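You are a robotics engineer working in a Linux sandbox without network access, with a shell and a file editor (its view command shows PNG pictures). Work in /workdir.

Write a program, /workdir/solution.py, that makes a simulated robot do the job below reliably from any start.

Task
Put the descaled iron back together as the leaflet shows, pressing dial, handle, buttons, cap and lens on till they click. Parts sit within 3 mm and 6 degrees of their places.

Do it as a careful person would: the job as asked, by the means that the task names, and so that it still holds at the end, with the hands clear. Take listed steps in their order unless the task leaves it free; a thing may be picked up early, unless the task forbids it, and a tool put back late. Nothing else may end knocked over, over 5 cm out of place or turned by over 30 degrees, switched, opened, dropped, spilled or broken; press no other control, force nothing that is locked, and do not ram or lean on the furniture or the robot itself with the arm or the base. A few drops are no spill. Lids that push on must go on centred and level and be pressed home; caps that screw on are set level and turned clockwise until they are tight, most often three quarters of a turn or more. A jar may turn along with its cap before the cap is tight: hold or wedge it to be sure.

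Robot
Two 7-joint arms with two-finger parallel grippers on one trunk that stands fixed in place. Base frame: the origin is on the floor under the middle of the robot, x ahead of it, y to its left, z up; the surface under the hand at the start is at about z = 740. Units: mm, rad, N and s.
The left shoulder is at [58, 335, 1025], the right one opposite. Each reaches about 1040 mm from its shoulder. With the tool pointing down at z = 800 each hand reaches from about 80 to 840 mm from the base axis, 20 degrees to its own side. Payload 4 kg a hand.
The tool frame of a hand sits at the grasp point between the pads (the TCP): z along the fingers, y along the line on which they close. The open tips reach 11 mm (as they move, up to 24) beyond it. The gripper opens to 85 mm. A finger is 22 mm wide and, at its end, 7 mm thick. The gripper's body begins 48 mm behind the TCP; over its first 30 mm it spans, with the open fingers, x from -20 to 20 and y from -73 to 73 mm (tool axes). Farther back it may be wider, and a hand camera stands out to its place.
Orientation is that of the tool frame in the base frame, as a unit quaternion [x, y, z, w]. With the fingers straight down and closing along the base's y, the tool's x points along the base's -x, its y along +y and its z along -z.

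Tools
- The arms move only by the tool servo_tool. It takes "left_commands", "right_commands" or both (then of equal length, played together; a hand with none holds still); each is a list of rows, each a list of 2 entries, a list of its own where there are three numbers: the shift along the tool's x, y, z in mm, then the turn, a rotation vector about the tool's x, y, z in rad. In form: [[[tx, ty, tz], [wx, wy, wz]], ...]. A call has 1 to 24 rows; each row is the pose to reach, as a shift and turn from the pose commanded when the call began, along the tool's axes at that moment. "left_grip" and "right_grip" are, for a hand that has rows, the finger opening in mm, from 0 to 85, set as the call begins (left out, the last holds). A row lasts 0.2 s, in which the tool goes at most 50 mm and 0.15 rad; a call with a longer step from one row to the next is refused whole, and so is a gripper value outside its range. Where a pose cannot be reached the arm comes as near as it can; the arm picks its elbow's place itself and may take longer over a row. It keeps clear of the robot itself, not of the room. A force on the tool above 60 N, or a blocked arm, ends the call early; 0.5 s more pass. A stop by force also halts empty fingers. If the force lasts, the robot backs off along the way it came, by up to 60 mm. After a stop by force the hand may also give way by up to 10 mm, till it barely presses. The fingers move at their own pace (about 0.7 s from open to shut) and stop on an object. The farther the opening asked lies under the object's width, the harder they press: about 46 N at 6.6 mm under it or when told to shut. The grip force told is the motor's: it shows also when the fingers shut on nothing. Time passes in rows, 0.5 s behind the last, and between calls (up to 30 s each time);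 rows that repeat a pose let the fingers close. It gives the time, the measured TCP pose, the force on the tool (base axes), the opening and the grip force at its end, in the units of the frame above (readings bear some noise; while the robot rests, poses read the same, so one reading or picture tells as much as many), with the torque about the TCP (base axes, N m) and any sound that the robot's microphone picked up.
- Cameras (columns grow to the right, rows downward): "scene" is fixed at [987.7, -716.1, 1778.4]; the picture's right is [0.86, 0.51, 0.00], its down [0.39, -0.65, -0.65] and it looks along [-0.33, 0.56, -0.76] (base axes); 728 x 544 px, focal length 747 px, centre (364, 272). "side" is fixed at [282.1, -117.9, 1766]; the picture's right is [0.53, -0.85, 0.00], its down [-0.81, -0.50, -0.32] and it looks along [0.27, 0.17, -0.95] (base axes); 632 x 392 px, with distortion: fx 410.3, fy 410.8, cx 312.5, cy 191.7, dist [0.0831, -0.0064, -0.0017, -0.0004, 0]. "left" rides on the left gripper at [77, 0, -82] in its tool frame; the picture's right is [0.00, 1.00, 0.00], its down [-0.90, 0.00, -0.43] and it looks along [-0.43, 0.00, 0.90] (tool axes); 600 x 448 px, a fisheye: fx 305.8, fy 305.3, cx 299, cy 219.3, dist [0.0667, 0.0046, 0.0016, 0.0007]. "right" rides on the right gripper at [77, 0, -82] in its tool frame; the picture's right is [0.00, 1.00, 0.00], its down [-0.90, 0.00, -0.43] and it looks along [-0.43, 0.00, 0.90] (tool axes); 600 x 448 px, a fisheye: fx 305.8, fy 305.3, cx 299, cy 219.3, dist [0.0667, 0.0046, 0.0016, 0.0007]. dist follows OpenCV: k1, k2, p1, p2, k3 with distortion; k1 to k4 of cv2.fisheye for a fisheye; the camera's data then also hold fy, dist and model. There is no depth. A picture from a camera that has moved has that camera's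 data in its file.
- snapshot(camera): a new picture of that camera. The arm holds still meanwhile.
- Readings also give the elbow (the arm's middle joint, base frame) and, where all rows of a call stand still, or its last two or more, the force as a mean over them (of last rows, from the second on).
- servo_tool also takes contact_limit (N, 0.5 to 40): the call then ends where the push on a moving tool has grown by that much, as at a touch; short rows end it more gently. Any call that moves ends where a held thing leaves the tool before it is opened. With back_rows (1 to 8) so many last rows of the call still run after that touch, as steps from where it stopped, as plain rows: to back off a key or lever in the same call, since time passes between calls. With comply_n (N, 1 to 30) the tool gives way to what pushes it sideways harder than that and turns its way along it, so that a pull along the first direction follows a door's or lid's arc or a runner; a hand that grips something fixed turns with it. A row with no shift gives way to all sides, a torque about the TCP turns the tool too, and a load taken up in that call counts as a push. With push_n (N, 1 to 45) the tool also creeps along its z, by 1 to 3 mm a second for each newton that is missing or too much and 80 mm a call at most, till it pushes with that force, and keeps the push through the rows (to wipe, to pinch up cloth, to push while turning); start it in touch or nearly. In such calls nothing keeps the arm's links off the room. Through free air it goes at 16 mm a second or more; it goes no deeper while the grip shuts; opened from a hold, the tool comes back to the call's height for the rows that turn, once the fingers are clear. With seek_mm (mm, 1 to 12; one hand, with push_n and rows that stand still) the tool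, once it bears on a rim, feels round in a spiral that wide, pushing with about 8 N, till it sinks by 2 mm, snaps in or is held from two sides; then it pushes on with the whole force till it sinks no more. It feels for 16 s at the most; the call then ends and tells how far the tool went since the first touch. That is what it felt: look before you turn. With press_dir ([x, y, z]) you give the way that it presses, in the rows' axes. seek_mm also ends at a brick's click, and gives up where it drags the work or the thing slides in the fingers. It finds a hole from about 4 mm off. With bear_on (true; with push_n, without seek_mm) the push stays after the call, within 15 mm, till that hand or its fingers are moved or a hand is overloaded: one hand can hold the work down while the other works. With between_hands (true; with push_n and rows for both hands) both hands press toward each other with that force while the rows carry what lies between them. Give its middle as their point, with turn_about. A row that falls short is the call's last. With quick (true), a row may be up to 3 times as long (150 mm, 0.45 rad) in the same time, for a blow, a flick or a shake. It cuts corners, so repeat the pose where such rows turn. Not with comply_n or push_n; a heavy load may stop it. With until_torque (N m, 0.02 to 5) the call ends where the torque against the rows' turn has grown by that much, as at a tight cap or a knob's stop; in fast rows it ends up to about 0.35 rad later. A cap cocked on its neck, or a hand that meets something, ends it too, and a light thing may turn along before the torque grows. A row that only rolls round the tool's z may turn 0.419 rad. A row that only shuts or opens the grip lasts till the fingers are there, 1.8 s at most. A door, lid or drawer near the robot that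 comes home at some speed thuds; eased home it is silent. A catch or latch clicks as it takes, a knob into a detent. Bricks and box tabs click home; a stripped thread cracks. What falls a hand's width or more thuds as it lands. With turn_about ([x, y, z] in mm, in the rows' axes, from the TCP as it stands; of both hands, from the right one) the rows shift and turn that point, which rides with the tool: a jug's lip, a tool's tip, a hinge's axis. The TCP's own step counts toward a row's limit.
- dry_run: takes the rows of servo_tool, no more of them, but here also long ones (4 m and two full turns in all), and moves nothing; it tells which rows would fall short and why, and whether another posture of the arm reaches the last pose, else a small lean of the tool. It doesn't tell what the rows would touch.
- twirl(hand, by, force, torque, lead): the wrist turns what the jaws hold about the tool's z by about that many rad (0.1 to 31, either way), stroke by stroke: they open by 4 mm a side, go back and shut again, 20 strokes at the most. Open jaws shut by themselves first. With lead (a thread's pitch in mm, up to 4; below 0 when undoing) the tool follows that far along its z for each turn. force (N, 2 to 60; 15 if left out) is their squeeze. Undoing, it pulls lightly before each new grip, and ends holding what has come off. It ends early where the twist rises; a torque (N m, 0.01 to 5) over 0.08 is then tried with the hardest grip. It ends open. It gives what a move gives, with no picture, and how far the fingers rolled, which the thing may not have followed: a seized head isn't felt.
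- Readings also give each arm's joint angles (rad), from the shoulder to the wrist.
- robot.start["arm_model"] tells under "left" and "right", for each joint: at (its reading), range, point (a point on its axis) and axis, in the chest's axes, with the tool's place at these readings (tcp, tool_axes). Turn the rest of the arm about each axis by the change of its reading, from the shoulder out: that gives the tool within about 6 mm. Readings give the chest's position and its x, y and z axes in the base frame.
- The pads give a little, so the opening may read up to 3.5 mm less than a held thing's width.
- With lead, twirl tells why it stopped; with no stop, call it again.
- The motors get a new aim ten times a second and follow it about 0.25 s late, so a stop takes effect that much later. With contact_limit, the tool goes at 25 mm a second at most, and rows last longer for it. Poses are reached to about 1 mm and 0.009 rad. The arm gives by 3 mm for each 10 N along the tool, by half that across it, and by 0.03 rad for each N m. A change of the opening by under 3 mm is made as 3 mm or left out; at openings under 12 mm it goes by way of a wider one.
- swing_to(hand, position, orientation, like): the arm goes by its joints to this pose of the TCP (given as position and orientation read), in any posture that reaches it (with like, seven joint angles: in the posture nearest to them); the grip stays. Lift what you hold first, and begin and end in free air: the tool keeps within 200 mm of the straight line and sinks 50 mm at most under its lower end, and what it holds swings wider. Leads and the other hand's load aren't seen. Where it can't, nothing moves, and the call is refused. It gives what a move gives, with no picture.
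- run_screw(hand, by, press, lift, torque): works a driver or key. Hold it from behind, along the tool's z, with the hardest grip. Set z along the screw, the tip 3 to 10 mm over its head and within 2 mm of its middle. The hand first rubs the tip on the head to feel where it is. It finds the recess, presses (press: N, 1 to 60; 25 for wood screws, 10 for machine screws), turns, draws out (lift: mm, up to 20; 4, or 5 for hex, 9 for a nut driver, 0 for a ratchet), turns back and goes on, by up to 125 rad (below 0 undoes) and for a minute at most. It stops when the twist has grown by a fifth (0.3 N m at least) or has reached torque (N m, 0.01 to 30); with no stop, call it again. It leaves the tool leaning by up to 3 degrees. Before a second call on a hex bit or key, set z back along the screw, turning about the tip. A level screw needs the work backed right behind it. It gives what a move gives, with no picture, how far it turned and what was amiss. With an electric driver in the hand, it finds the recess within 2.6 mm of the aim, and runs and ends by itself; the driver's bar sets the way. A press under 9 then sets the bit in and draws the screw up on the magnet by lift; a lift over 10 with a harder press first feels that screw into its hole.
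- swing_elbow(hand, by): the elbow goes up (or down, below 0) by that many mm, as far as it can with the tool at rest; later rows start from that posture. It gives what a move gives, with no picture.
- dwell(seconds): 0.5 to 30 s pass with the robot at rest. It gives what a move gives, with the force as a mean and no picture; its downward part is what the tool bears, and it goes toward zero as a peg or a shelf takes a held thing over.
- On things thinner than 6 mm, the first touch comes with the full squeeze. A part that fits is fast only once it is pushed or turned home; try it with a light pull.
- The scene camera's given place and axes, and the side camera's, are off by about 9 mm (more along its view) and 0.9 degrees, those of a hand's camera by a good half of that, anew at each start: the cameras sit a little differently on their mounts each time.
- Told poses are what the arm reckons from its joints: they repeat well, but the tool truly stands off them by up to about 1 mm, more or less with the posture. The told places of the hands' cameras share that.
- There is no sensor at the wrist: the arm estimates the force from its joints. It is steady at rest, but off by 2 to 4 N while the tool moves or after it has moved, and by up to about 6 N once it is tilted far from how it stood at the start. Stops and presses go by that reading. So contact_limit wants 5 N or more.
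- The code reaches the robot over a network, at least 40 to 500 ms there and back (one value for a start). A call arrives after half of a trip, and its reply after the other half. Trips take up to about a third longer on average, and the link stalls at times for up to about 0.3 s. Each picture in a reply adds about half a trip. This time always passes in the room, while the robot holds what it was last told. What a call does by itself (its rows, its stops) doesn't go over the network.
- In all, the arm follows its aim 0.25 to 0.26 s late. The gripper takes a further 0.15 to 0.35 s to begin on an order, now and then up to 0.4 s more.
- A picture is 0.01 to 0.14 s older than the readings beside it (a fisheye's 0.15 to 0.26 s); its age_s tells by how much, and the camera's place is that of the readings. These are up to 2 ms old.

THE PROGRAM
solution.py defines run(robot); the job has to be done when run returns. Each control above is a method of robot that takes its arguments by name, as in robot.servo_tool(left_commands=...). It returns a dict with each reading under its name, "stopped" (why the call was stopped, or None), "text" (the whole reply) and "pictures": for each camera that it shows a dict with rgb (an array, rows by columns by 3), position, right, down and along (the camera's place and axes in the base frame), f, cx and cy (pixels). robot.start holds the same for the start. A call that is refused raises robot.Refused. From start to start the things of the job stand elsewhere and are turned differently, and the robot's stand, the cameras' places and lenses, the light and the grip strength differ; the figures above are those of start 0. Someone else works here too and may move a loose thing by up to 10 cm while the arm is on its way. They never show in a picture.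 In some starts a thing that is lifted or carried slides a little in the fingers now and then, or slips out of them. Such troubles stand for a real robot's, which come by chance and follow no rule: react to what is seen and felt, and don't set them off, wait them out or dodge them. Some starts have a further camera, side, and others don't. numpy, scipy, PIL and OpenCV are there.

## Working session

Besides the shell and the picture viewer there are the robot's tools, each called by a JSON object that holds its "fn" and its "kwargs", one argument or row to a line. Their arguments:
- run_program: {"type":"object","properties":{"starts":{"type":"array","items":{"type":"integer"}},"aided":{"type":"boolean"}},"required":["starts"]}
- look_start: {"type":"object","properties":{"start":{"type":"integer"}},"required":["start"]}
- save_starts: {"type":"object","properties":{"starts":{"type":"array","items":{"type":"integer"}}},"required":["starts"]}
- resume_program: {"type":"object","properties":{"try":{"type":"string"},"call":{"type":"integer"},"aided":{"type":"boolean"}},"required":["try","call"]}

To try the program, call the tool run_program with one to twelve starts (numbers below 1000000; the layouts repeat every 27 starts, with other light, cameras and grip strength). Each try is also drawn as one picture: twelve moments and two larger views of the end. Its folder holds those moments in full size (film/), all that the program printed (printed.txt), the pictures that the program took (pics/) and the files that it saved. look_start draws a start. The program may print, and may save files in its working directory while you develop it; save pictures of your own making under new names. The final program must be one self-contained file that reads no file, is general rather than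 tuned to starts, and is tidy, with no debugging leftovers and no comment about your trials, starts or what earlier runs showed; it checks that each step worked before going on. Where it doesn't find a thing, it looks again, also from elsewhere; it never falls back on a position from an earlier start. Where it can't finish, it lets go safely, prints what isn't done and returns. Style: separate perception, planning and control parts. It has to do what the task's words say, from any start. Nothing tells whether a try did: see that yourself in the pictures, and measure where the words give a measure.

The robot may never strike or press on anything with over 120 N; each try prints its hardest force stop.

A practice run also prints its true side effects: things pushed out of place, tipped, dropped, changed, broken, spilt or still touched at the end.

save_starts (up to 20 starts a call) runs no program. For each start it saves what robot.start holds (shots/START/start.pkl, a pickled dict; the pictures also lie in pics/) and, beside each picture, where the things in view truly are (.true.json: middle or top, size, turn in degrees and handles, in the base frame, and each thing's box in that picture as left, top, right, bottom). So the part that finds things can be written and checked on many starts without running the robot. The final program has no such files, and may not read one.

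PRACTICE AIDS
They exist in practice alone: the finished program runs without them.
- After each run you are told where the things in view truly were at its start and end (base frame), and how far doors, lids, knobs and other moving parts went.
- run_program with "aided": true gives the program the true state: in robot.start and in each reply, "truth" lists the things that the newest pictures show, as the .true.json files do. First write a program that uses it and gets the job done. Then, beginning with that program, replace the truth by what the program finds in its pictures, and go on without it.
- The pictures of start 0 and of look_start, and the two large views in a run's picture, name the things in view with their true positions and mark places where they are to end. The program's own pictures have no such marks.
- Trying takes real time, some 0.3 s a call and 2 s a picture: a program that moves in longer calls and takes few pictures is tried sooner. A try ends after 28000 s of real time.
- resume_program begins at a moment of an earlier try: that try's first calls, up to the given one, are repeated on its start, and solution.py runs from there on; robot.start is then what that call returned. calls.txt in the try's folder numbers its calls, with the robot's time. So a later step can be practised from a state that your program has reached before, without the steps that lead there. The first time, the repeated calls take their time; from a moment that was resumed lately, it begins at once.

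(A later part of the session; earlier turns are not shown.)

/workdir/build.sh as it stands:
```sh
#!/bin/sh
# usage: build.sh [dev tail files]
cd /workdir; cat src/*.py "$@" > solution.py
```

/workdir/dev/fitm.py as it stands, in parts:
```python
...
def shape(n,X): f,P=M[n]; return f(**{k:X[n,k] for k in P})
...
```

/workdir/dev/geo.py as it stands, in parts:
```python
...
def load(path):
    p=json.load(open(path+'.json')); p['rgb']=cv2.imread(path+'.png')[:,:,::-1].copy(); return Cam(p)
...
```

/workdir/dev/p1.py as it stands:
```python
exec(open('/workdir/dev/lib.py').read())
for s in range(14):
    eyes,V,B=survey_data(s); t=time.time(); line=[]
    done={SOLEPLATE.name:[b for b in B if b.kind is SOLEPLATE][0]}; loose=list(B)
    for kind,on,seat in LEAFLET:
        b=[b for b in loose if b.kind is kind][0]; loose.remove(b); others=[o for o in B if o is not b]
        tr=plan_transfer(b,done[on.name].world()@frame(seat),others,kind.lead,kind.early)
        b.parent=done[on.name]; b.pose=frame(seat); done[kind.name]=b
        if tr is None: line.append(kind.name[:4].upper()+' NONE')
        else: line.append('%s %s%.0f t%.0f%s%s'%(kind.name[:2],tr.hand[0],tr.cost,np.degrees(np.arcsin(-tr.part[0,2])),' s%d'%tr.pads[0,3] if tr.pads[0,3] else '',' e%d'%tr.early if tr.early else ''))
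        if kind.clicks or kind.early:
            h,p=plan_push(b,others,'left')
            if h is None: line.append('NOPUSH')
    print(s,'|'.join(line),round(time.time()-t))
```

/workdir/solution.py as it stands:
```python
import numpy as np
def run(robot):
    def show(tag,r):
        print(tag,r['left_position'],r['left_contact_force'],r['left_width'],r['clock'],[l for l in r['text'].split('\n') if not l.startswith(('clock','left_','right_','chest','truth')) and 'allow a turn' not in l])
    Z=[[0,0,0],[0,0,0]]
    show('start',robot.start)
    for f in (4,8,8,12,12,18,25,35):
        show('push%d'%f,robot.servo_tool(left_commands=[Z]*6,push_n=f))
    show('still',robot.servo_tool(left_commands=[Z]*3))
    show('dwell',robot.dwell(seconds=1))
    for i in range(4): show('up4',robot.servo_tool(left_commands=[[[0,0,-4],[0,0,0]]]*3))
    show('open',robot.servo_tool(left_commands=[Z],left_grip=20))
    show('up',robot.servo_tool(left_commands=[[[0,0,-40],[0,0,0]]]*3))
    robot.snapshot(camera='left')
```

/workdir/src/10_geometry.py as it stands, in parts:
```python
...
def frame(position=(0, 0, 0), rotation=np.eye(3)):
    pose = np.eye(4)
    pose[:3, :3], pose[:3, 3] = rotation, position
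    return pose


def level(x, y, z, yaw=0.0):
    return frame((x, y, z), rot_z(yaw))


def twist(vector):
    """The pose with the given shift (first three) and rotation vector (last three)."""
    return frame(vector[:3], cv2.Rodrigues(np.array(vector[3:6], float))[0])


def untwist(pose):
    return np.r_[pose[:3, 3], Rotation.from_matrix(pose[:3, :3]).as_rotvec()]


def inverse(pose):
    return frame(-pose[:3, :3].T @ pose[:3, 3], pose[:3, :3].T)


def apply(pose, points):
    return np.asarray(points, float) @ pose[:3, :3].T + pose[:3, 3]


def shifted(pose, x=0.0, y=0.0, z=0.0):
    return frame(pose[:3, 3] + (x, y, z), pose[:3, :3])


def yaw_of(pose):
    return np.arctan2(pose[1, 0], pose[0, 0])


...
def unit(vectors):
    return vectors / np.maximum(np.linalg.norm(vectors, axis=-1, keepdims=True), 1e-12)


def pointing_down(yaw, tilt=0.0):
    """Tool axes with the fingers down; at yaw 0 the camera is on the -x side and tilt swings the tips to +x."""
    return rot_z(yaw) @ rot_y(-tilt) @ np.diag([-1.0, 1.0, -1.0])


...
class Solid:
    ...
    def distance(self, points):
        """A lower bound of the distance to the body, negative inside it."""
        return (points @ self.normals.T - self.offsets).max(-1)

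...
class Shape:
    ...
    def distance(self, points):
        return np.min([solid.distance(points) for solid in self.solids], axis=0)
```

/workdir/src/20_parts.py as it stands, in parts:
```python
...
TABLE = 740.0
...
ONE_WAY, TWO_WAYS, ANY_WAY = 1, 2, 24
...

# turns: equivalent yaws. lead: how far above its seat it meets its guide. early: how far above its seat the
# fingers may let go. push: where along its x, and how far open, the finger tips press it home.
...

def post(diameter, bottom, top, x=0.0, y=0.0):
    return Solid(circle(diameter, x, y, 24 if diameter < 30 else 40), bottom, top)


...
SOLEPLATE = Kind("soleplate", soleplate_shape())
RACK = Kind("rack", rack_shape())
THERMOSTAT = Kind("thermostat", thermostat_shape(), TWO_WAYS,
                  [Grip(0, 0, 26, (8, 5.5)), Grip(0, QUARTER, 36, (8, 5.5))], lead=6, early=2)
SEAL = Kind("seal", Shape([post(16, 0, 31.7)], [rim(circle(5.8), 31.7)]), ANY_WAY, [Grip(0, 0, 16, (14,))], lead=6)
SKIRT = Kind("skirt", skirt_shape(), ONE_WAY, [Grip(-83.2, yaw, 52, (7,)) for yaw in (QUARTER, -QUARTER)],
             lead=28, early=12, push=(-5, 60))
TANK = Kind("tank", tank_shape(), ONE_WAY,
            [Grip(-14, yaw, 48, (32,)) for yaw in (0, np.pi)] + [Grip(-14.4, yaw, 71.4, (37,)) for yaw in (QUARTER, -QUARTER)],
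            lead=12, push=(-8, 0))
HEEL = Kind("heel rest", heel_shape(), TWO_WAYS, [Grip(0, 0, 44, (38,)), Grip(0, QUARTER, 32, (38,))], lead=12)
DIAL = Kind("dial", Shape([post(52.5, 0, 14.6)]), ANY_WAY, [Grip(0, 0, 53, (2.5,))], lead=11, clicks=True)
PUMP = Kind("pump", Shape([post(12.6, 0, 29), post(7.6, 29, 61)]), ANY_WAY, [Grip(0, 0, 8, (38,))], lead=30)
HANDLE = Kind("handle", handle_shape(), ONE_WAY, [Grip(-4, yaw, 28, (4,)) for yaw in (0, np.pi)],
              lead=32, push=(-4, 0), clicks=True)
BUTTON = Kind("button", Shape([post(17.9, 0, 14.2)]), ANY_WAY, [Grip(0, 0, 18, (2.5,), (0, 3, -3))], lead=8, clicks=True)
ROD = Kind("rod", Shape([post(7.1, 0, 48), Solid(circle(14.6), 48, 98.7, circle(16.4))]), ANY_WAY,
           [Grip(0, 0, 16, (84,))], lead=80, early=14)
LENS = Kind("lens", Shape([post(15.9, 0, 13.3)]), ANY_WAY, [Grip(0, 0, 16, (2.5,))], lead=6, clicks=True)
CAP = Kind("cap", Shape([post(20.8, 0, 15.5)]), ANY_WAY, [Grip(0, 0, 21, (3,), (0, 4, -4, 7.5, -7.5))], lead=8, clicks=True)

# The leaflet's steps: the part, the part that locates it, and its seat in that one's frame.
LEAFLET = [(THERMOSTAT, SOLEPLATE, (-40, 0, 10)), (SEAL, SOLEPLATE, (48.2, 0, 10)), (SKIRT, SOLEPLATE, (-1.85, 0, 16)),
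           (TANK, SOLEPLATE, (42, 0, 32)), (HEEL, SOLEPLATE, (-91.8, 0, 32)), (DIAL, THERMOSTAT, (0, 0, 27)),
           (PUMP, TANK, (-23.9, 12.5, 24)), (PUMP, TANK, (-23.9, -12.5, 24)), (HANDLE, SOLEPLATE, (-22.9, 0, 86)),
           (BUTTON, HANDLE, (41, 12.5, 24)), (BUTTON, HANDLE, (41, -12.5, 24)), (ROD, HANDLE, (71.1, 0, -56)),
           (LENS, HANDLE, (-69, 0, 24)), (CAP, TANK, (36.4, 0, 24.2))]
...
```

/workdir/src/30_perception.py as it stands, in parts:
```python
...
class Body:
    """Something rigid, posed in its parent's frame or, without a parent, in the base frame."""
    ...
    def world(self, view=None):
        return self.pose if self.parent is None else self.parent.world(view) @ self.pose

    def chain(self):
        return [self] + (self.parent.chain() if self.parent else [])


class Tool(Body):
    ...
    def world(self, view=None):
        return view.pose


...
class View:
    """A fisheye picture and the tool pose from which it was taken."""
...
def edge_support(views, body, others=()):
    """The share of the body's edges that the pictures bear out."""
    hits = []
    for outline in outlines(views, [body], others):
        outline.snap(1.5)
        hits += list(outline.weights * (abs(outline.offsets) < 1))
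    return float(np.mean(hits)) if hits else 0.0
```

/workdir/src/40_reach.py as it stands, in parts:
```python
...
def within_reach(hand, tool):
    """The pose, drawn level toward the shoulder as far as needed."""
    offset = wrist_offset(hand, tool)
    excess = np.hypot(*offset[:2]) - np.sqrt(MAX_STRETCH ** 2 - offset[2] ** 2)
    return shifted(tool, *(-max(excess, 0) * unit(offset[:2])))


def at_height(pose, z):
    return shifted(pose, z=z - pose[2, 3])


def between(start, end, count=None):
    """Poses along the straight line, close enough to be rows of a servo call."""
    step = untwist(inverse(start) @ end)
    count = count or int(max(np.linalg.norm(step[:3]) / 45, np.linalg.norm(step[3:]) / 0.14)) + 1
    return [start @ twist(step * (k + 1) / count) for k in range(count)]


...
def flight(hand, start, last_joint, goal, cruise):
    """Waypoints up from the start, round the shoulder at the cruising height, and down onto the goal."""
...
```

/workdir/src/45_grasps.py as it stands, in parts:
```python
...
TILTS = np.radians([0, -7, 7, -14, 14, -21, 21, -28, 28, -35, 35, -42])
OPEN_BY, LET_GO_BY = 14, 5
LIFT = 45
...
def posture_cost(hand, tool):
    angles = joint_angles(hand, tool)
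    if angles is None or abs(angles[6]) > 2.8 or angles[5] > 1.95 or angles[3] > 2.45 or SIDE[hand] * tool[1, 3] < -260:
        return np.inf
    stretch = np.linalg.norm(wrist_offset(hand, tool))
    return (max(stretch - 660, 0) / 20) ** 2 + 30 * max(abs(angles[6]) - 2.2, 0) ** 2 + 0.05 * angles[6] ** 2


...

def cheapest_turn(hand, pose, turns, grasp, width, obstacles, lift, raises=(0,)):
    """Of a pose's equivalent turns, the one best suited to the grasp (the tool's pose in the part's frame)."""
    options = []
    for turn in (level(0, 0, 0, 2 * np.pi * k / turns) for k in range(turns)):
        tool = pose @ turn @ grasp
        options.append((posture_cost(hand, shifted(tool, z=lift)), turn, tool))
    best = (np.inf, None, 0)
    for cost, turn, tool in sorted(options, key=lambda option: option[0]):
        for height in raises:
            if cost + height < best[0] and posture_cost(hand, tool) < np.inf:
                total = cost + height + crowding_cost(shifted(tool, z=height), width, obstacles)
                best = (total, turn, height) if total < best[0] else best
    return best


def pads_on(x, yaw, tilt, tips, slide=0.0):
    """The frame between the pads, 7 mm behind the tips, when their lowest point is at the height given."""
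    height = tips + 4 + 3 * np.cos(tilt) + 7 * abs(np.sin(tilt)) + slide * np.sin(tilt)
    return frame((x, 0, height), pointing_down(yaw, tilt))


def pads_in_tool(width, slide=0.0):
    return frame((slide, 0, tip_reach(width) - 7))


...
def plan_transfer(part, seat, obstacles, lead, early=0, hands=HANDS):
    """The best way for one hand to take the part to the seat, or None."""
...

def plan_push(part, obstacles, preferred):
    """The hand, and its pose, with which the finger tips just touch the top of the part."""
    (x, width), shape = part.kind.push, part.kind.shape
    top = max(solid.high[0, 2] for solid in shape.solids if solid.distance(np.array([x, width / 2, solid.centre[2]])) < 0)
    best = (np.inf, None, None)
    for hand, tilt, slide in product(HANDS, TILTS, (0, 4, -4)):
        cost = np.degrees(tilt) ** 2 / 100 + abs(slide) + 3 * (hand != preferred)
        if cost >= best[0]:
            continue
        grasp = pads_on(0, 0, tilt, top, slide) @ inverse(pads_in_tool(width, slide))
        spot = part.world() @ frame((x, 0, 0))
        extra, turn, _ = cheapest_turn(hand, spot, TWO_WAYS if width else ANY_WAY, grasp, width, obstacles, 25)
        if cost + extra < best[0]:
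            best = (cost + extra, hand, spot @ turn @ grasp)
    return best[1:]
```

View /workdir/v/a.png

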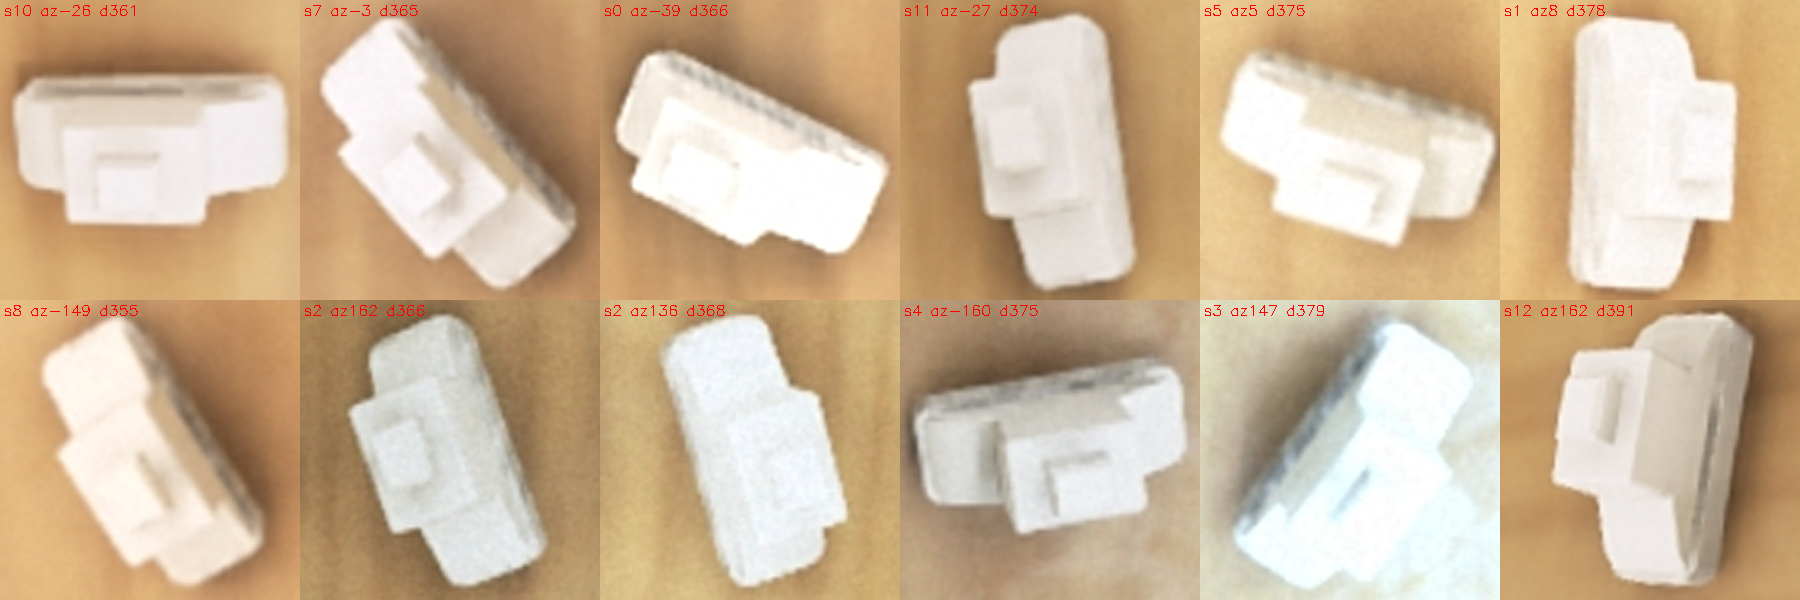

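```bash
cd /workdir && cat runs/*/printed.txt | grep -o -i -E "(stopped|fell short|falls short|short of|heard|commanded pose|seek|felt)[^|\"]{0,200}" | sed -E 's/-?[0-9]+(\.[0-9]+)?/N/g' | sort | uniq -c | sort -rn | head -20 | cut -c1-260; sed -n 1,60p runs/010_start13/printed.txt | cut -c1-210
```

```text
      9 commanded pose now lies on the row's line, as far along as the tool got
      6 stopped in row N (left hand): the force on the tool changed by as much as was asked; the commanded pose now lies on the row's line, as far along as the tool got stopped in row N (left hand): the force on the
      3 stopped in row N (right hand): the force on the tool changed by as much as was asked; the commanded pose now lies on the row's line, as far along as the tool got stopped in row N (right hand): the force on t
      2 falls short of its goal
      1 stopped', 'text', 'taken', 'truth', 'pictures'])
      1 stopped', 'text', 'clock', 'left_position', 'left_orientation', 'left_contact_force', 'left_wrist_torque', 'left_width', 'left_gripper_force', 'left_joint angles', 'left_elbow', 'right_position', 'right_orie
      1 stopped in row N (left hand): the force on the tool changed by as much as was asked; the commanded pose now lies on the row's line, as far along as the tool got
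      1 stopped in row N (left hand): it sank and bears again, or is held from two sides; the commanded pose is now the measured one
      1 seek_mm': N} grip None wN fN miss [N N.  N] zN F [N N N] tN stopped in row N (left hand): it sank and bears again, or is held from two sides; the commanded pose is now the measure
      1 seek_mm': N} grip None wN fN miss [ N N N] zN F [N N  N. ] tN  the right tool went since the first touch: [N, N, N]
      1 heard: snap
## thermostat left cost4 tilt-0 early2 slide0
   loc [12] [ 0.2 -1.9  0.   0.   0.   2.3] sup0.74
   loc [12, 13] [ 0.  -0.1 -0.   0.   0.  -2.7] sup0.76
   servo l {'contact_limit': 7.0} grip None w50.4 f0 miss [ 0.82 -0.36 -0.21] z769.7 F [ 0.2 -1.4 -0.1] t79  
   servo l {} grip 0 w36.0 f41 miss [ 0.61 -0.27 -0.16] z769.7 F [ 0.3 -1.4  0.2] t80  
   held 14 [-0.1  0.  -0.3  0.  -3.2  0.1] sup0.77 w 36.0
   iron [15] [ 0.2  0.  -0.1 -0.2 -0.2  7.5] last [ 0.2  0.  -0.1 -0.2 -0.2  7.5] sup 77
   held 16 [ 0.1  0.   0.  -0.   1.   1. ] sup0.81 w 36.0
   iron [15, 16] [-0.  -0.1  0.3  0.5 -0.4  0.3] last [-0.  -0.1  0.3  0.5 -0.4  0.3] sup 67
   servo l {'contact_limit': 7.0} grip None w36.0 f42 miss [ 0.95 -0.49  3.54] z785.2 F [-0.5 -1.6 -0.3] t93 stopped in row 2 (left hand): the force on the tool changed by as much as was asked; the commanded po
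   servo l {'push_n': 12, 'seek_mm': 3} grip None w36.0 f42 miss [-4.8 -2.  -5.8] z779.4 F [-0.3 -1.6 -0.9] t98 stopped in row 5 (left hand): it sank and bears again, or is held from two sides; the commanded po
   servo l {'contact_limit': 7.0} grip None w36.0 f42 miss [ 0.   -0.1  -0.56] z781.1 F [-0.4 -1.1 -1.3] t99  
   iron [17] [ 2.5 -2.7 -0.1 -0.8  0.2  5.4] last [-2.6  2.3 -0.3  1.1 -0.2  5.7] sup 67 68
## seal right cost0 tilt-0 early0 slide0
   servo r {} grip 30 w29.6 f0 miss [2.31 0.89 0.42] z897.7 F [0.9 0.  0.3] t111  
   loc [18] [0.4 0.6 0.  0.  0.  0. ] sup0.99
   loc [18, 19] [ 0.2 -0.4 -0.1  0.   0.   0. ] sup0.86
   servo r {'contact_limit': 7.0} grip None w29.6 f0 miss [ 0.09 -0.01  0.04] z777.2 F [ 0.5 -0.9  0.5] t118  
   servo r {} grip 0 w12.4 f42 miss [ 0.27 -0.3   0.73] z777.9 F [ 0.3 -0.3  0.3] t119  
   held 20 [-0.3  0.  -0.2  0.   0.7  0. ] sup0.61 w 12.4
   iron [21] [ 0.   1.1  0.3  1.1  0.  -2.3] last [-0.2 -0.8  0.2 -1.4 -0.3  0.2] sup 75 88
   held 22 [-0.1  0.  -0.1  0.1  1.3  0. ] sup0.63 w 12.4
   iron [21, 22] [-0.3  0.1 -0.1 -0.4  0.6  1.5] last [ 0.2  0.1 -0.3  0.3 -0.9  7.2] sup 69 89
   servo r {'contact_limit': 7.0} grip None w12.4 f42 miss [-0.25 -0.1   9.69] z793.6 F [0.  0.3 0.8] t130 stopped in row 4 (right hand): the force on the tool changed by as much as was asked; the commanded pos
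   servo r {'push_n': 12, 'seek_mm': 3} grip None w12.4 f42 miss [ 0.6 -0.8 -7.9] z785.7 F [-3.1 -0.7  9. ] t147  the right tool went since the first touch: [0.1, -0.9, -4.9]
   servo r {'contact_limit': 7.0} grip None w12.4 f42 miss [0.1  0.   1.79] z785.7 F [-3.8 -1.7 12.7] t148  
   servo r {} grip None w21.2 f0 miss [ 0.56 -0.9  -6.87] z827.8 F [ 0.9 -1.9  0.2] t150  
   iron [23] [ 0.7  0.8 -0.5 -0.6 -0.1  0.3] last [-0.5  0.9 -0.7 -0.3 -0.9  0.3] sup 72 88 69
## skirt left cost20 tilt-7 early8 slide0
   servo r {} grip None w21.2 f0 miss [-0.57  0.79  3.32] z987.1 F [ 0.6 -1.1  0.3] t157  
   loc [24] [-0.1 -0.3  0.   0.   0.   0.9] sup0.90
   loc [24, 25] [ 0.2  0.1 -0.3  0.   0.  -0.7] sup0.85
   servo l {'contact_limit': 7.0} grip None w66.4 f0 miss [-0.14  0.37 -0.61] z766.4 F [-0.2 -1.9 -0.2] t168  
   servo l {} grip 0 w52.0 f42 miss [-0.51  0.28 -0.35] z766.5 F [-0.5 -1.9 -0.4] t169  
   held 26 [ 0.2  0.5 -0.1 -0.1  0.8  1.6] sup0.76 w 52.0
   iron [27] [-0.6 -1.1  0.3  0.7 -0.1 -2.1] last [ 0.4 -1.4  0.2  0.7  0.3 -2.1] sup 56 61 81
   held 28 [ 0.2  0.3  0.7 -0.1  1.4  7. ] sup0.45 w 51.1
   iron [27, 28] [ 0.1  0.1  0.   0.  -0.   1.3] last [-0.  -0.  -0.   0.1 -0.1  1.3] sup 61 60 81
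   servo l {'contact_limit': 7.0} grip None w51.1 f38 miss [-0.15 -0.23  0.05] z791.5 F [-0.8 -1.3 -0.3] t182  
   iron [29] [-0.7  0.5 -0.4 -0.7 -0.1  2.1] last [-0.6 -0.  -0.3 -0.5 -0.2  7.9] sup 47 73 81 76
## tank right cost0 tilt-0 early0 slide0
   loc [30] [-0.3  0.1  0.   0.   0.   0.4] sup0.72
   loc [30, 31] [ 0.  -0.2 -0.2  0.   0.   0.2] sup0.75
   servo r {'contact_limit': 7.0} grip None w84.8 f0 miss [-0.34  1.15 -0.67] z791.0 F [ 0.3 -0.7 -0.1] t200  
   servo r {} grip 0 w70.8 f42 miss [ 0.15 -0.24 -0.2 ] z791.3 F [ 0.1 -1.   0.3] t202  
   held 32 [ 0.4  0.3 -0.3  0.6 -0.2 -2.1] sup0.74 w 70.8
   iron [33] [-0.2  1.   0.1  0.2  1.1  0.2] last [-0.6  1.2  0.2  0.4  1.6  0.4] sup 76 93 98 85
   held 34 [ 0.1 -0.  -0.1  0.4 -1.6  0.3] sup0.72 w 70.8
   iron [33, 34] [ 0.2 -0.1  0.1  0.1 -0.5  1.4] last [ 0.  -0.1  0.2  0.7 -0.4  1.3] sup 75 87 95 80
   servo r {'contact_limit': 7.0} grip None w70.8 f41 miss [-0.26  0.1   4.22] z823.1 F [ 0.2 -1.4  0.3] t214 stopped in row 5 (right hand): the force on the tool changed by as much as was asked; the commanded 
   iron [35] [-0.   0.3 -0.1  0.2 -0.6  0.7] last [-0.3  0.2 -0.1  0.4 -0.3  2.1] sup 78 85 0 83 73
## heel rest left cost0 tilt-0 early0 slide0
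   loc [36] [0.9 0.3 0.  0.  0.  0.6] sup0.58
   loc [36, 37] [-0.1 -0.1 -0.1  0.   0.   3.1] sup0.57
   servo l {'contact_limit': 7.0} grip None w46.4 f0 miss [-0.25 -0.93  0.04] z800.3 F [-0.6 -2.7 -0.5] t233  
   servo l {} grip 0 w32.0 f42 miss [-0.19 -0.59  0.23] z800.5 F [-0.6 -2.6 -0.1] t235  
   held 38 [-0.4 -0.1  0.5 -0.2 -2.6  1.1] sup0.50 w 32.0
   iron [39] [ 0.  -1.1  0.1 -0.   0.7  0.2] last [ 0.3 -1.   0.1 -0.1  1.2 -0.1] sup 63 71 0 63 66
   held 40 [ 0.5  0.2  0.3  0.4 -0.3 -1. ] sup0.31 w 32.0
   iron [39, 40] [-0.1  0.   0.   0.4 -0.4  1. ] last [ 0.   0.1  0.2  0.7 -0.   0.8] sup 45 75 0 60 63
```

```bash
cd /workdir && python3 - <<'E'
import re
p='src/20_parts.py'; s=open(p).read()
a=s.index('# turns: equivalent yaws.'); b=s.index('def post(')
s=s[:a]+'''# turns: its equivalent yaws. rims: the heights over its seat at which it meets a guide. early: how far above its
# seat the fingers may let go. push: where along its x, and how far open, the finger tips press it home.
Kind = namedtuple("Kind", "name shape turns grips rims early push clicks", defaults=[ONE_WAY, (), (0,), 0, (0, 0), False])


'''+s[b:]
s=s.replace('lead=6, early=2)','rims=(8,), early=2)').replace('(14,))], lead=6)','(14,))], rims=(8,))')
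s=s.replace('lead=28, early=12','rims=(28, 23.7, 12), early=12').replace('lead=12, push=(-8, 0))','rims=(12, 7.7), push=(-8, 0))')
s=s.replace('(38,))], lead=12)','(38,))], rims=(12,))').replace('lead=11, clicks','rims=(9.5,), clicks').replace('lead=30)','rims=(30,))')
s=s.replace('lead=32, push','rims=(31, 11), push').replace('(0, 3, -3))], lead=8','(0, 3, -3))], rims=(7,)').replace('lead=80, early=14','rims=(80, 56, 32, 10), early=8')
s=s.replace('(2.5,))], lead=6, clicks','(2.5,))], rims=(5.5,), clicks').replace('-7.5))], lead=8, clicks','-7.5))], rims=(7.8,), clicks')
s=s.replace('(-40, 0, 10)','(-40, 0, 8)').replace('(48.2, 0, 10)','(48.2, 0, 8)').replace('(DIAL, THERMOSTAT, (0, 0, 27))','(DIAL, THERMOSTAT, (0, 0, 27.5))')
assert 'lead' not in s
open(p,'w').write(s)
E
cat > src/50_control.py <<'E'


# ======================================================================================
# Control
# ======================================================================================

CLEAR_OF_ALL = TABLE + 145
ROWS_PER_CALL = 20
TOUCH = 7.0


class Setback(Exception):
    """A step did not go as planned and may be tried again."""


class Arm:
    """Moves one hand and keeps its latest readings. Rows count from the commanded pose, tracked here as the aim."""

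    def __init__(self, robot, hand):
        self.robot, self.hand, self.reply = robot, hand, robot.start
        self.eye = Eye(hand)
        self.bias = np.zeros(3)
        self.first_view = self.view_of(robot.start["pictures"][hand])
        self.aim = self.pose
        self.load = None
        self.parked = False

    def reading(self, name):
        return np.array(self.reply[f"{self.hand}_{name}"], float)

    @property
    def pose(self):
        return frame(self.reading("position") + self.bias, Rotation.from_quat(self.reading("orientation")).as_matrix())

    @property
    def width(self):
        return float(self.reading("width"))

    def view_of(self, picture):
        view = View(self.eye, picture, self.width)
        self.bias += 0.5 * (view.pose[:3, 3] - self.pose[:3, 3]) if self.bias.any() else view.pose[:3, 3] - self.pose[:3, 3]
        return view

    def settle(self):
        """Lets the free arm come to rest, and squares the aim with where it stands."""
        self.reply = self.robot.dwell(seconds=0.5)
        miss = untwist(inverse(self.aim) @ self.pose)
        self.aim = self.aim @ twist(miss * (0.6 if np.linalg.norm(miss * (1, 1, 1, 100, 100, 100)) < 1.3 else 1))

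    def look(self):
        self.settle()
        return self.view_of(self.robot.snapshot(camera=self.hand)["pictures"][self.hand])

    def servo(self, poses, grip=None, **options):
        """One servo call through these poses."""
        steps = [untwist(inverse(self.aim) @ pose).tolist() for pose in poses]
        options[f"{self.hand}_commands"] = [[step[:3], step[3:]] for step in steps]
        if grip is not None:
            options[f"{self.hand}_grip"] = float(np.clip(grip, 0, 85))
        self.reply = self.robot.servo_tool(**options)
        self.parked = False
        miss = untwist(inverse(poses[-1]) @ self.pose)
        arrived = np.linalg.norm(miss[:3]) < 6 and np.linalg.norm(miss[3:]) < 0.04 and "commanded pose" not in self.reply["text"]
        self.aim = poses[-1] if arrived and not self.reply["stopped"] else self.pose
        return arrived

    def follow(self, waypoints, **options):
        rows = [self.aim]
        for waypoint in waypoints:
            if not np.allclose(waypoint, rows[-1], atol=1e-6):
                rows += between(rows[-1], waypoint)
        rows = rows[1:] or rows
        for first in range(0, len(rows), ROWS_PER_CALL):
            arrived = self.servo(rows[first:first + ROWS_PER_CALL], **options)
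            if self.reply["stopped"]:
                raise Setback(f"the {self.hand} arm {self.reply['stopped']}")
            if not arrived:
                return False
        return True

    def raise_elbow(self):
        if abs(self.reading("joint angles")[2]) > 0.35:
            self.reply = self.robot.swing_elbow(hand=self.hand, by=300)
            self.aim = self.pose

    def fly(self, goal, grip=None, floor=CLEAR_OF_ALL):
        """Goes to the goal with the fingers and their load above the floor."""
        goal = within_reach(self.hand, goal)
        hang = -apply(frame(rotation=goal[:3, :3]) @ self.load.parent.pose @ self.load.pose,
                      self.load.kind.shape.corners)[:, 2].min() if self.load else 24
        for _ in range(3):
            if self.follow(flight(self.hand, self.aim, self.reading("joint angles")[6], goal, floor + hang), grip=grip):
                return
            self.raise_elbow()
        raise Setback(f"the {self.hand} arm falls short of its goal")

    def park(self):
        if not self.parked:
            side = SIDE[self.hand]
            self.fly(frame((450, 520 * side, TABLE + 250), pointing_down(np.pi * side)))
            self.raise_elbow()
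            self.parked = True

    def rise(self, height):
        self.follow([within_reach(self.hand, shifted(self.aim, z=z)) for z in np.linspace(0, height, int(height / 25) + 2)[1:]])

    def set_grip(self, width):
        self.servo([self.aim], grip=width)

    def lower(self, goal, force=TOUCH, by_way_of=(), pace=4.0):
        """Goes straight down onto the goal, but stops and relaxes when it meets that force. Tells whether it did."""
        top = by_way_of[-1] if by_way_of else self.aim
        count = min(int(abs(top[2, 3] - goal[2, 3]) / pace) + 1, 24 - len(by_way_of))
        self.servo([*by_way_of, *between(top, goal, count)], contact_limit=force)
        stopped = self.reply["stopped"]
        if stopped and "as much as was asked" not in stopped:
            raise Setback(f"the {self.hand} arm {stopped}")
        self.aim = at_height(goal, self.pose[2, 3]) if stopped else goal
        return bool(stopped)

    def heard_click(self):
        return any(line.startswith("heard") and ("snap" in line or "click" in line) for line in self.reply["text"].splitlines())
E
cat > src/60_job.py <<'E'


# ======================================================================================
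# The job
# ======================================================================================

FIXED = (0,) * 6
IRON_PLAY = (3, 3, 0.8, 0.002, 0.002, 0.04)
IN_SEAT = (0.4, 0.4, 0.3, 0.002, 0.002, 0.008)
BETWEEN_PADS = (0.6, 0.6, 0.6, 0.003, 0.01, 0.01)
GIVE = 0.65
SEATED = 1.5


def play_of(body, play):
    return np.array(play) * (1, 1, 1, 1, 1, body.kind.turns != ANY_WAY)


def pecks(kind, count=30):
    """Small shifts and turns, spiralling outward, with which a part feels for its guide."""
    for k in range(1, count + 1):
        radius, angle = 0.33 * np.sqrt(k), 2.4 * k
        turn = 0 if kind.turns == ANY_WAY else np.sin(1.7 * k) * min(0.004 + 0.0005 * k, 0.012)
        yield level(radius * np.cos(angle), radius * np.sin(angle), 0, turn)


class Job:
    def __init__(self, robot):
        self.arms = {hand: Arm(robot, hand) for hand in HANDS}
        self.things = []
        self.iron = []

    def use(self, hand):
        for other in HANDS:
            if other != hand:
                self.arms[other].park()
        return self.arms[hand]

    def others(self, part):
        return [thing for thing in self.things if thing is not part]

    def locate(self, part, views):
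        part.pose = at_height(part.pose, TABLE + 6 * (part.kind in (PUMP, ROD)))
        fit(views, {part: play_of(part, (3, 3, 0.7 * (len(views) > 1), 0, 0, 0.05))}, self.things, (7, 3, 2, 1.5))

    def locate_iron(self, views):
        base = self.iron[0]
        base.pose = level(*base.pose[:2, 3], TABLE, yaw_of(base.pose))
        fit(views, {part: play_of(part, IN_SEAT) if part.parent else IRON_PLAY for part in self.iron}, self.things, (7, 3, 2, 1.5))

    def locate_held(self, part, view):
        fit([view], {part.parent: BETWEEN_PADS, part: FIXED}, radii=(4, 2.5, 1.5))

    def pick(self, part, plan):
        arm = self.use(plan.hand)
        grasp = plan.source_turn @ inverse(plan.pads @ plan.part)
        arm.fly(shifted(part.world() @ grasp, z=120), grip=plan.width + OPEN_BY)
        high = arm.look()
        self.locate(part, [high])
        arm.follow([shifted(part.world() @ grasp, z=min(part.kind.shape.height + 10, 40))])
        near = arm.look()
        self.locate(part, [high, near])
        goal = part.world() @ grasp
        if arm.lower(goal, by_way_of=[at_height(goal, arm.aim[2, 3])]) and arm.pose[2, 3] - goal[2, 3] > 2:
            raise Setback("touched something on the way down")
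        arm.set_grip(0)
        if abs(arm.width - plan.width + 1) > 4:
            raise Setback("the fingers missed")
        pads = Body(None, plan.pads, arm.eye.parent)
        part.pose, part.parent = inverse(arm.pose @ plan.pads) @ part.world() @ plan.source_turn, pads
        part.pose[1, 3] = plan.part[1, 3]
        arm.load = part
        arm.rise(LIFT)
        self.locate_held(part, arm.look())
        return arm

    def feel_in(self, arm, part, place, early):
        """Takes the held part down its guides to the place. Tells whether it clicked."""
        kind, grasp = part.kind, inverse(part.parent.pose @ part.pose)
        nudges, goal, way, clicked = pecks(kind), place @ grasp, [], False
        while True:
            arm.lower(shifted(goal, z=early or -7), by_way_of=way or [at_height(goal, arm.aim[2, 3])] * 2)
            clicked |= arm.heard_click()
            gap = arm.pose[2, 3] - goal[2, 3]
            at_rim = any(abs(gap - rim) < 1.6 for rim in kind.rims)
            for force in (15, 25):
                if not at_rim and not clicked and gap > early + SEATED:
                    arm.lower(shifted(goal, z=early - GIVE * force), force, pace=3)
                    clicked |= arm.heard_click()
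                    gap = arm.pose[2, 3] - goal[2, 3]
                    at_rim = any(abs(gap - rim) < 1.6 for rim in kind.rims)
            if gap < early + SEATED or (not at_rim and gap < min(kind.rims)):
                return clicked
            nudge = next(nudges, None)
            if nudge is None:
                raise Setback(f"the {kind.name} does not find its guide")
            goal = place @ nudge @ grasp
            way = [shifted(arm.aim, z=3)] + [shifted(goal, z=gap + 3)] * 2

    def insert(self, arm, part, plan, carrier, seat):
        kind, lead = part.kind, max(part.kind.rims)

        def place(height=0):
            pose = carrier.world() @ seat @ plan.seat_turn
            return shifted(level(*pose[:3, 3], yaw_of(pose)), z=height)

        def tool(height):
            return place(height) @ inverse(part.parent.pose @ part.pose)

        above = tool(lead + 45)
        arm.fly(shifted(above, *(-45 * unit(above[:2, 0]))))
        high = arm.look()
        self.locate_iron([high])
        arm.follow([within_reach(arm.hand, tool(lead + 30)), tool(lead + 9)])
        near = arm.look()
        self.locate_held(part, near)
        self.locate_iron([high, near])
        clicked = self.feel_in(arm, part, place(), plan.early)
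        arm.set_grip(plan.width + LET_GO_BY)
        part.pose, part.parent, arm.load = seat @ plan.seat_turn, carrier, None
        self.iron.append(part)
        arm.rise(35)
        return clicked

    def press(self, part, preferred, clicked):
        hand, grasp = plan_push(part, self.others(part), self.arms[preferred].aim, preferred)
        arm = self.use(hand)
        hover = shifted(part.world() @ grasp, z=part.kind.early + 22)
        if np.linalg.norm(untwist(inverse(arm.aim) @ hover) * (1, 1, 0, 300, 300, 300)) < 25:
            arm.follow([at_height(arm.aim, hover[2, 3])])
            arm.follow([hover], grip=part.kind.push[1])
        else:
            arm.fly(shifted(hover, z=40))
            arm.follow([hover], grip=part.kind.push[1])
        self.locate_iron([arm.look()])
        goal = part.world() @ grasp
        arm.lower(shifted(goal, z=-9), by_way_of=[at_height(goal, arm.aim[2, 3])])
        for force in (15, 28, 40):
            clicked |= arm.heard_click()
            if arm.pose[2, 3] - goal[2, 3] > 1 or (part.kind.clicks and not clicked):
                arm.lower(shifted(goal, z=-4 - GIVE * force), force, pace=3)
        clicked |= arm.heard_click()
        gap = arm.pose[2, 3] - goal[2, 3]
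        arm.rise(30)
        return gap, clicked

    def assemble(self):
        for kind, on, place in LEAFLET:
            carrier, seat = [part for part in self.iron if part.kind is on][0], frame(place)
            part = [thing for thing in self.things if thing.kind is kind and thing not in self.iron][0]
            plan = plan_transfer(part, carrier.world() @ seat, self.others(part), max(kind.rims), kind.early)
            clicked = self.insert(self.pick(part, plan), part, plan, carrier, seat)
            self.press(part, plan.hand, clicked)
        for arm in self.arms.values():
            arm.park()
E
python3 - <<'E'
p='/workdir/src/45_grasps.py'; s=open(p).read()
a=s.index('def plan_push(')
s=s[:a]+'''def plan_push(part, obstacles, present, preferred):
    """The hand, and its pose in the part's frame, with which the finger tips just touch the part's top."""
    (x, width), shape = part.kind.push, part.kind.shape
    top = max(solid.high[0, 2] for solid in shape.solids if solid.distance(np.array([x, width / 2, solid.centre[2]])) < 0)
    spot, best = part.world() @ frame((x, 0, 0)), (np.inf, None, None)
    for hand, tilt, slide in product(HANDS, TILTS, (0, 4, -4)):
        cost = np.degrees(tilt) ** 2 / 40 + abs(slide) + 3 * (hand != preferred)
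        if cost >= best[0]:
            continue
        grasp = pads_on(0, 0, tilt, top, slide) @ inverse(pads_in_tool(width, slide))
        extra, turn, _ = cheapest_turn(hand, spot, TWO_WAYS if width else ANY_WAY, grasp, width, obstacles, 25, like=present)
        if cost + extra < best[0]:
            best = (cost + extra, hand, frame((x, 0, 0)) @ turn @ grasp)
    return best[1:]
'''
s=s.replace("lift, raises=(0,)):","lift, raises=(0,), like=None):").replace("options.append((posture_cost(hand, shifted(tool, z=lift)), turn, tool))","""swing = 0 if like is None else np.linalg.norm(untwist(inverse(like) @ tool)[3:])
        options.append((posture_cost(hand, shifted(tool, z=lift)) + swing, turn, tool))""")
open(p,'w').write(s)
E
cat > dev/t_log.py <<'E'

import pickle, traceback, time, sys
np.set_printoptions(suppress=True,precision=1,linewidth=200)
LOG=[]; JOB=[None]; OUT=open('log.txt','w'); NCALL=[0]
def say(*a): print(*a,file=OUT,flush=True)
def snap_state(view):
    j=JOB[0]; out=[]
    for b in j.things:
        try: out.append((b.kind.name,b.world(view) if not any(isinstance(c,Tool) and c is not view.eye.parent for c in b.chain()) else None,'held' if any(isinstance(c,Tool) for c in b.chain()) else 'iron' if b in j.iron else 'loose'))
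        except Exception: pass
    return out
class Spy:
    def __init__(s,r): s.r=r; s.start=r.start; s.Refused=r.Refused; s.last=r.start
    def __getattr__(s,n):
        def f(**k):
            NCALL[0]+=1; s.last=getattr(s.r,n)(**k); return s.last
        return f
_view_of=Arm.view_of
def view_of(self,picture):
    v=_view_of(self,picture); v.n=len(LOG); v.truth=self.robot.last.get('truth'); LOG.append(dict(hand=self.hand,picture=picture,width=self.width,truth=v.truth,clock=self.reply['clock'],call=NCALL[0])); return v
Arm.view_of=view_of
_fit=fit
def fit(views,*a,**k):
    _fit(views,*a,**k)
    for v in views:
        if JOB[0] and hasattr(v,'n'): LOG[v.n].update(state=snap_state(v),mount=v.eye.pose)
_servo=Arm.servo
def servo(self,poses,grip=None,**o):
    w0=self.width; ok=_servo(self,poses,grip,**o); r=self.reply
    extra=[l for l in r['text'].split('\n') if l and not l.startswith(('clock','left_','right_','chest','truth')) and 'allow a turn' not in l]
    extra=['TOUCH' if 'as much as was asked' in l else l for l in extra]
    if o or r['stopped'] or extra or not ok or (grip==0) or (grip is None and abs(w0-self.width)>1):
        say('    c%d'%NCALL[0],self.hand[0],*[v for k,v in o.items()],'w%.1f'%self.width,'miss',self.pose[:3,3]-poses[-1][:3,3],'z%.1f'%(self.pose[2,3]-REF[0]),'F',self.reading('contact_force').round(),' | '.join(extra)[:260])
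    return ok
Arm.servo=servo
REF=[0]
def wrap_method(name,after,cls=None):
    cls=cls or Job; f=getattr(cls,name)
    def g(self,*a,**k):
        st=after(self,None,*a); r=f(self,*a,**k); after(self,[st,r],*a); return r
    setattr(cls,name,g)
def d6(a,b): return (untwist(inverse(a)@b)*[1,1,1,1e3,1e3,1e3]).round(1)
def a_loc(j,st,part,views):
    if st is None: return part.pose
    say('  loc',[v.n for v in views],d6(st[0],part.pose),'sup%.2f'%edge_support(views,part,j.things))
def a_held(j,st,part,view):
    if st is None: return part.parent.pose
    say('  held',view.n,d6(st[0],part.parent.pose),'sup%.2f'%edge_support([view],part),'w',LOG[view.n]['width'])
def a_iron(j,st,views):
    if st is None: return j.iron[0].pose,j.iron[-1].world()
    say('  iron',[v.n for v in views],d6(st[0][0],j.iron[0].pose),'sup',' '.join('%.0f'%(100*edge_support(views,b,j.things)) for b in j.iron))
def a_pick(j,st,part,plan):
    if st is None: REF[0]=0; say('##',part.kind.name,plan.hand,'cost%.0f tilt%.0f early%d slide%d'%(plan.cost,np.degrees(np.arcsin(-plan.part[0,2])),plan.early,plan.pads[0,3]),'c%d'%NCALL[0],'t%.0f'%j.arms[plan.hand].reply['clock'])
def a_feel(j,st,arm,part,place,early):
    if st is None: REF[0]=(place@inverse(part.parent.pose@part.pose))[2,3]; return NCALL[0]
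    say('  FEEL',part.kind.name,'calls',NCALL[0]-st[0],'gap%.1f'%(arm.pose[2,3]-REF[0]),'click',st[1]); REF[0]=0
def a_press(j,st,part,*a):
    if st is not None: say('  PRESS',part.kind.name,'gap%.1f'%st[1][0],'click',st[1][1])
wrap_method('locate',a_loc); wrap_method('locate_held',a_held); wrap_method('locate_iron',a_iron); wrap_method('pick',a_pick); wrap_method('feel_in',a_feel); wrap_method('press',a_press)
def save_log(): pickle.dump(LOG,open('log.pkl','wb'))
E
cat > dev/t_aided.py <<'E'

KN={'soleplate':SOLEPLATE,'rack':RACK,'thermostat':THERMOSTAT,'seal':SEAL,'skirt':SKIRT,'tank':TANK,'rest':HEEL,'dial':DIAL,'pump':PUMP,'handle':HANDLE,'button':BUTTON,'rod':ROD,'lens':LENS,'cap':CAP}
SURVEY = [(600, 410, 250, 90, -15), (620, 110, 250, 90, -15), (640, 150, 220, 180, -20), (570, 170, 170, 270, 15), (600, 420, 250, 270, -15)]
def refresh(j,view):
    for b in j.things:
        if b.parent is None:
            T=[t for t in view.truth or [] if KN.get(t['name'].split()[-1]) is b.kind]
            taken=lambda t: any(o is not b and o.kind is b.kind and (o.parent is not None and (t['foot_top_z'][0]>748) or o.parent is None and np.linalg.norm(o.pose[:2,3]-t['centre'][:2])<6) for o in j.things)
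            T=sorted([t for t in T if not taken(t)],key=lambda t:np.linalg.norm(b.pose[:2,3]-t['centre'][:2]))
            if T and np.linalg.norm(b.pose[:2,3]-T[0]['centre'][:2])>6:
                t=T[0]; say('  MOVED',b.kind.name,'view',view.n,b.pose[:2,3],round(np.degrees(yaw_of(b.pose))),'->',t['centre'],t['yaw'],t['tilt'])
                b.pose=level(*t['centre'][:2],t['foot_top_z'][0],np.radians(t['yaw']))
_look=Arm.look
def look(self):
    v=_look(self)
    if len(LOG)>12: refresh(JOB[0],v)
    return v
Arm.look=look
def run(robot):
    robot=Spy(robot); j=Job(robot); JOB[0]=j; V=[a.first_view for a in j.arms.values()]
    for t in robot.start['truth']:
        k=KN.get(t['name'].split()[-1])
        if k and not any(b.kind is k and np.linalg.norm(b.pose[:2,3]-t['centre'][:2])<8 for b in j.things): j.things.append(Body(k,level(*t['centre'][:2],t['foot_top_z'][0],np.radians(t['yaw']))))
    j.iron=[b for b in j.things if b.kind is SOLEPLATE]
    try:
        for h in ('left','right'):
            a=j.use(h); s=SIDE[h]
            for x,y,z,yaw,tilt in SURVEY:
                a.fly(frame((x,y*s,TABLE+z),pointing_down(np.radians(yaw)*s,np.radians(tilt)))); V.append(a.look())
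        B=j.things; eyes=[a.eye for a in j.arms.values()]
        fit(V,{**{b:play_of(b,ON_TABLE) for b in B if b.kind.shape.reach>25},**{e:MOUNT_PLAY for e in eyes}},B,(14,8,4,2.5))
        fit(V,{**{b:play_of(b,ON_TABLE) for b in B},**{e:MOUNT_PLAY for e in eyes},**{v:ARM_PLAY for v in V}},B,(2.5,1.5,1.5))
        j.assemble()
    except Exception:
        say(traceback.format_exc()); print(traceback.format_exc().splitlines()[-1][:200])
    save_log()
E
./build.sh dev/t_log.py dev/t_aided.py && python3 -c "import solution" && sed -i 's/kind.lead/max(kind.rims)/' dev/p1.py
```

```text
(no output)
```

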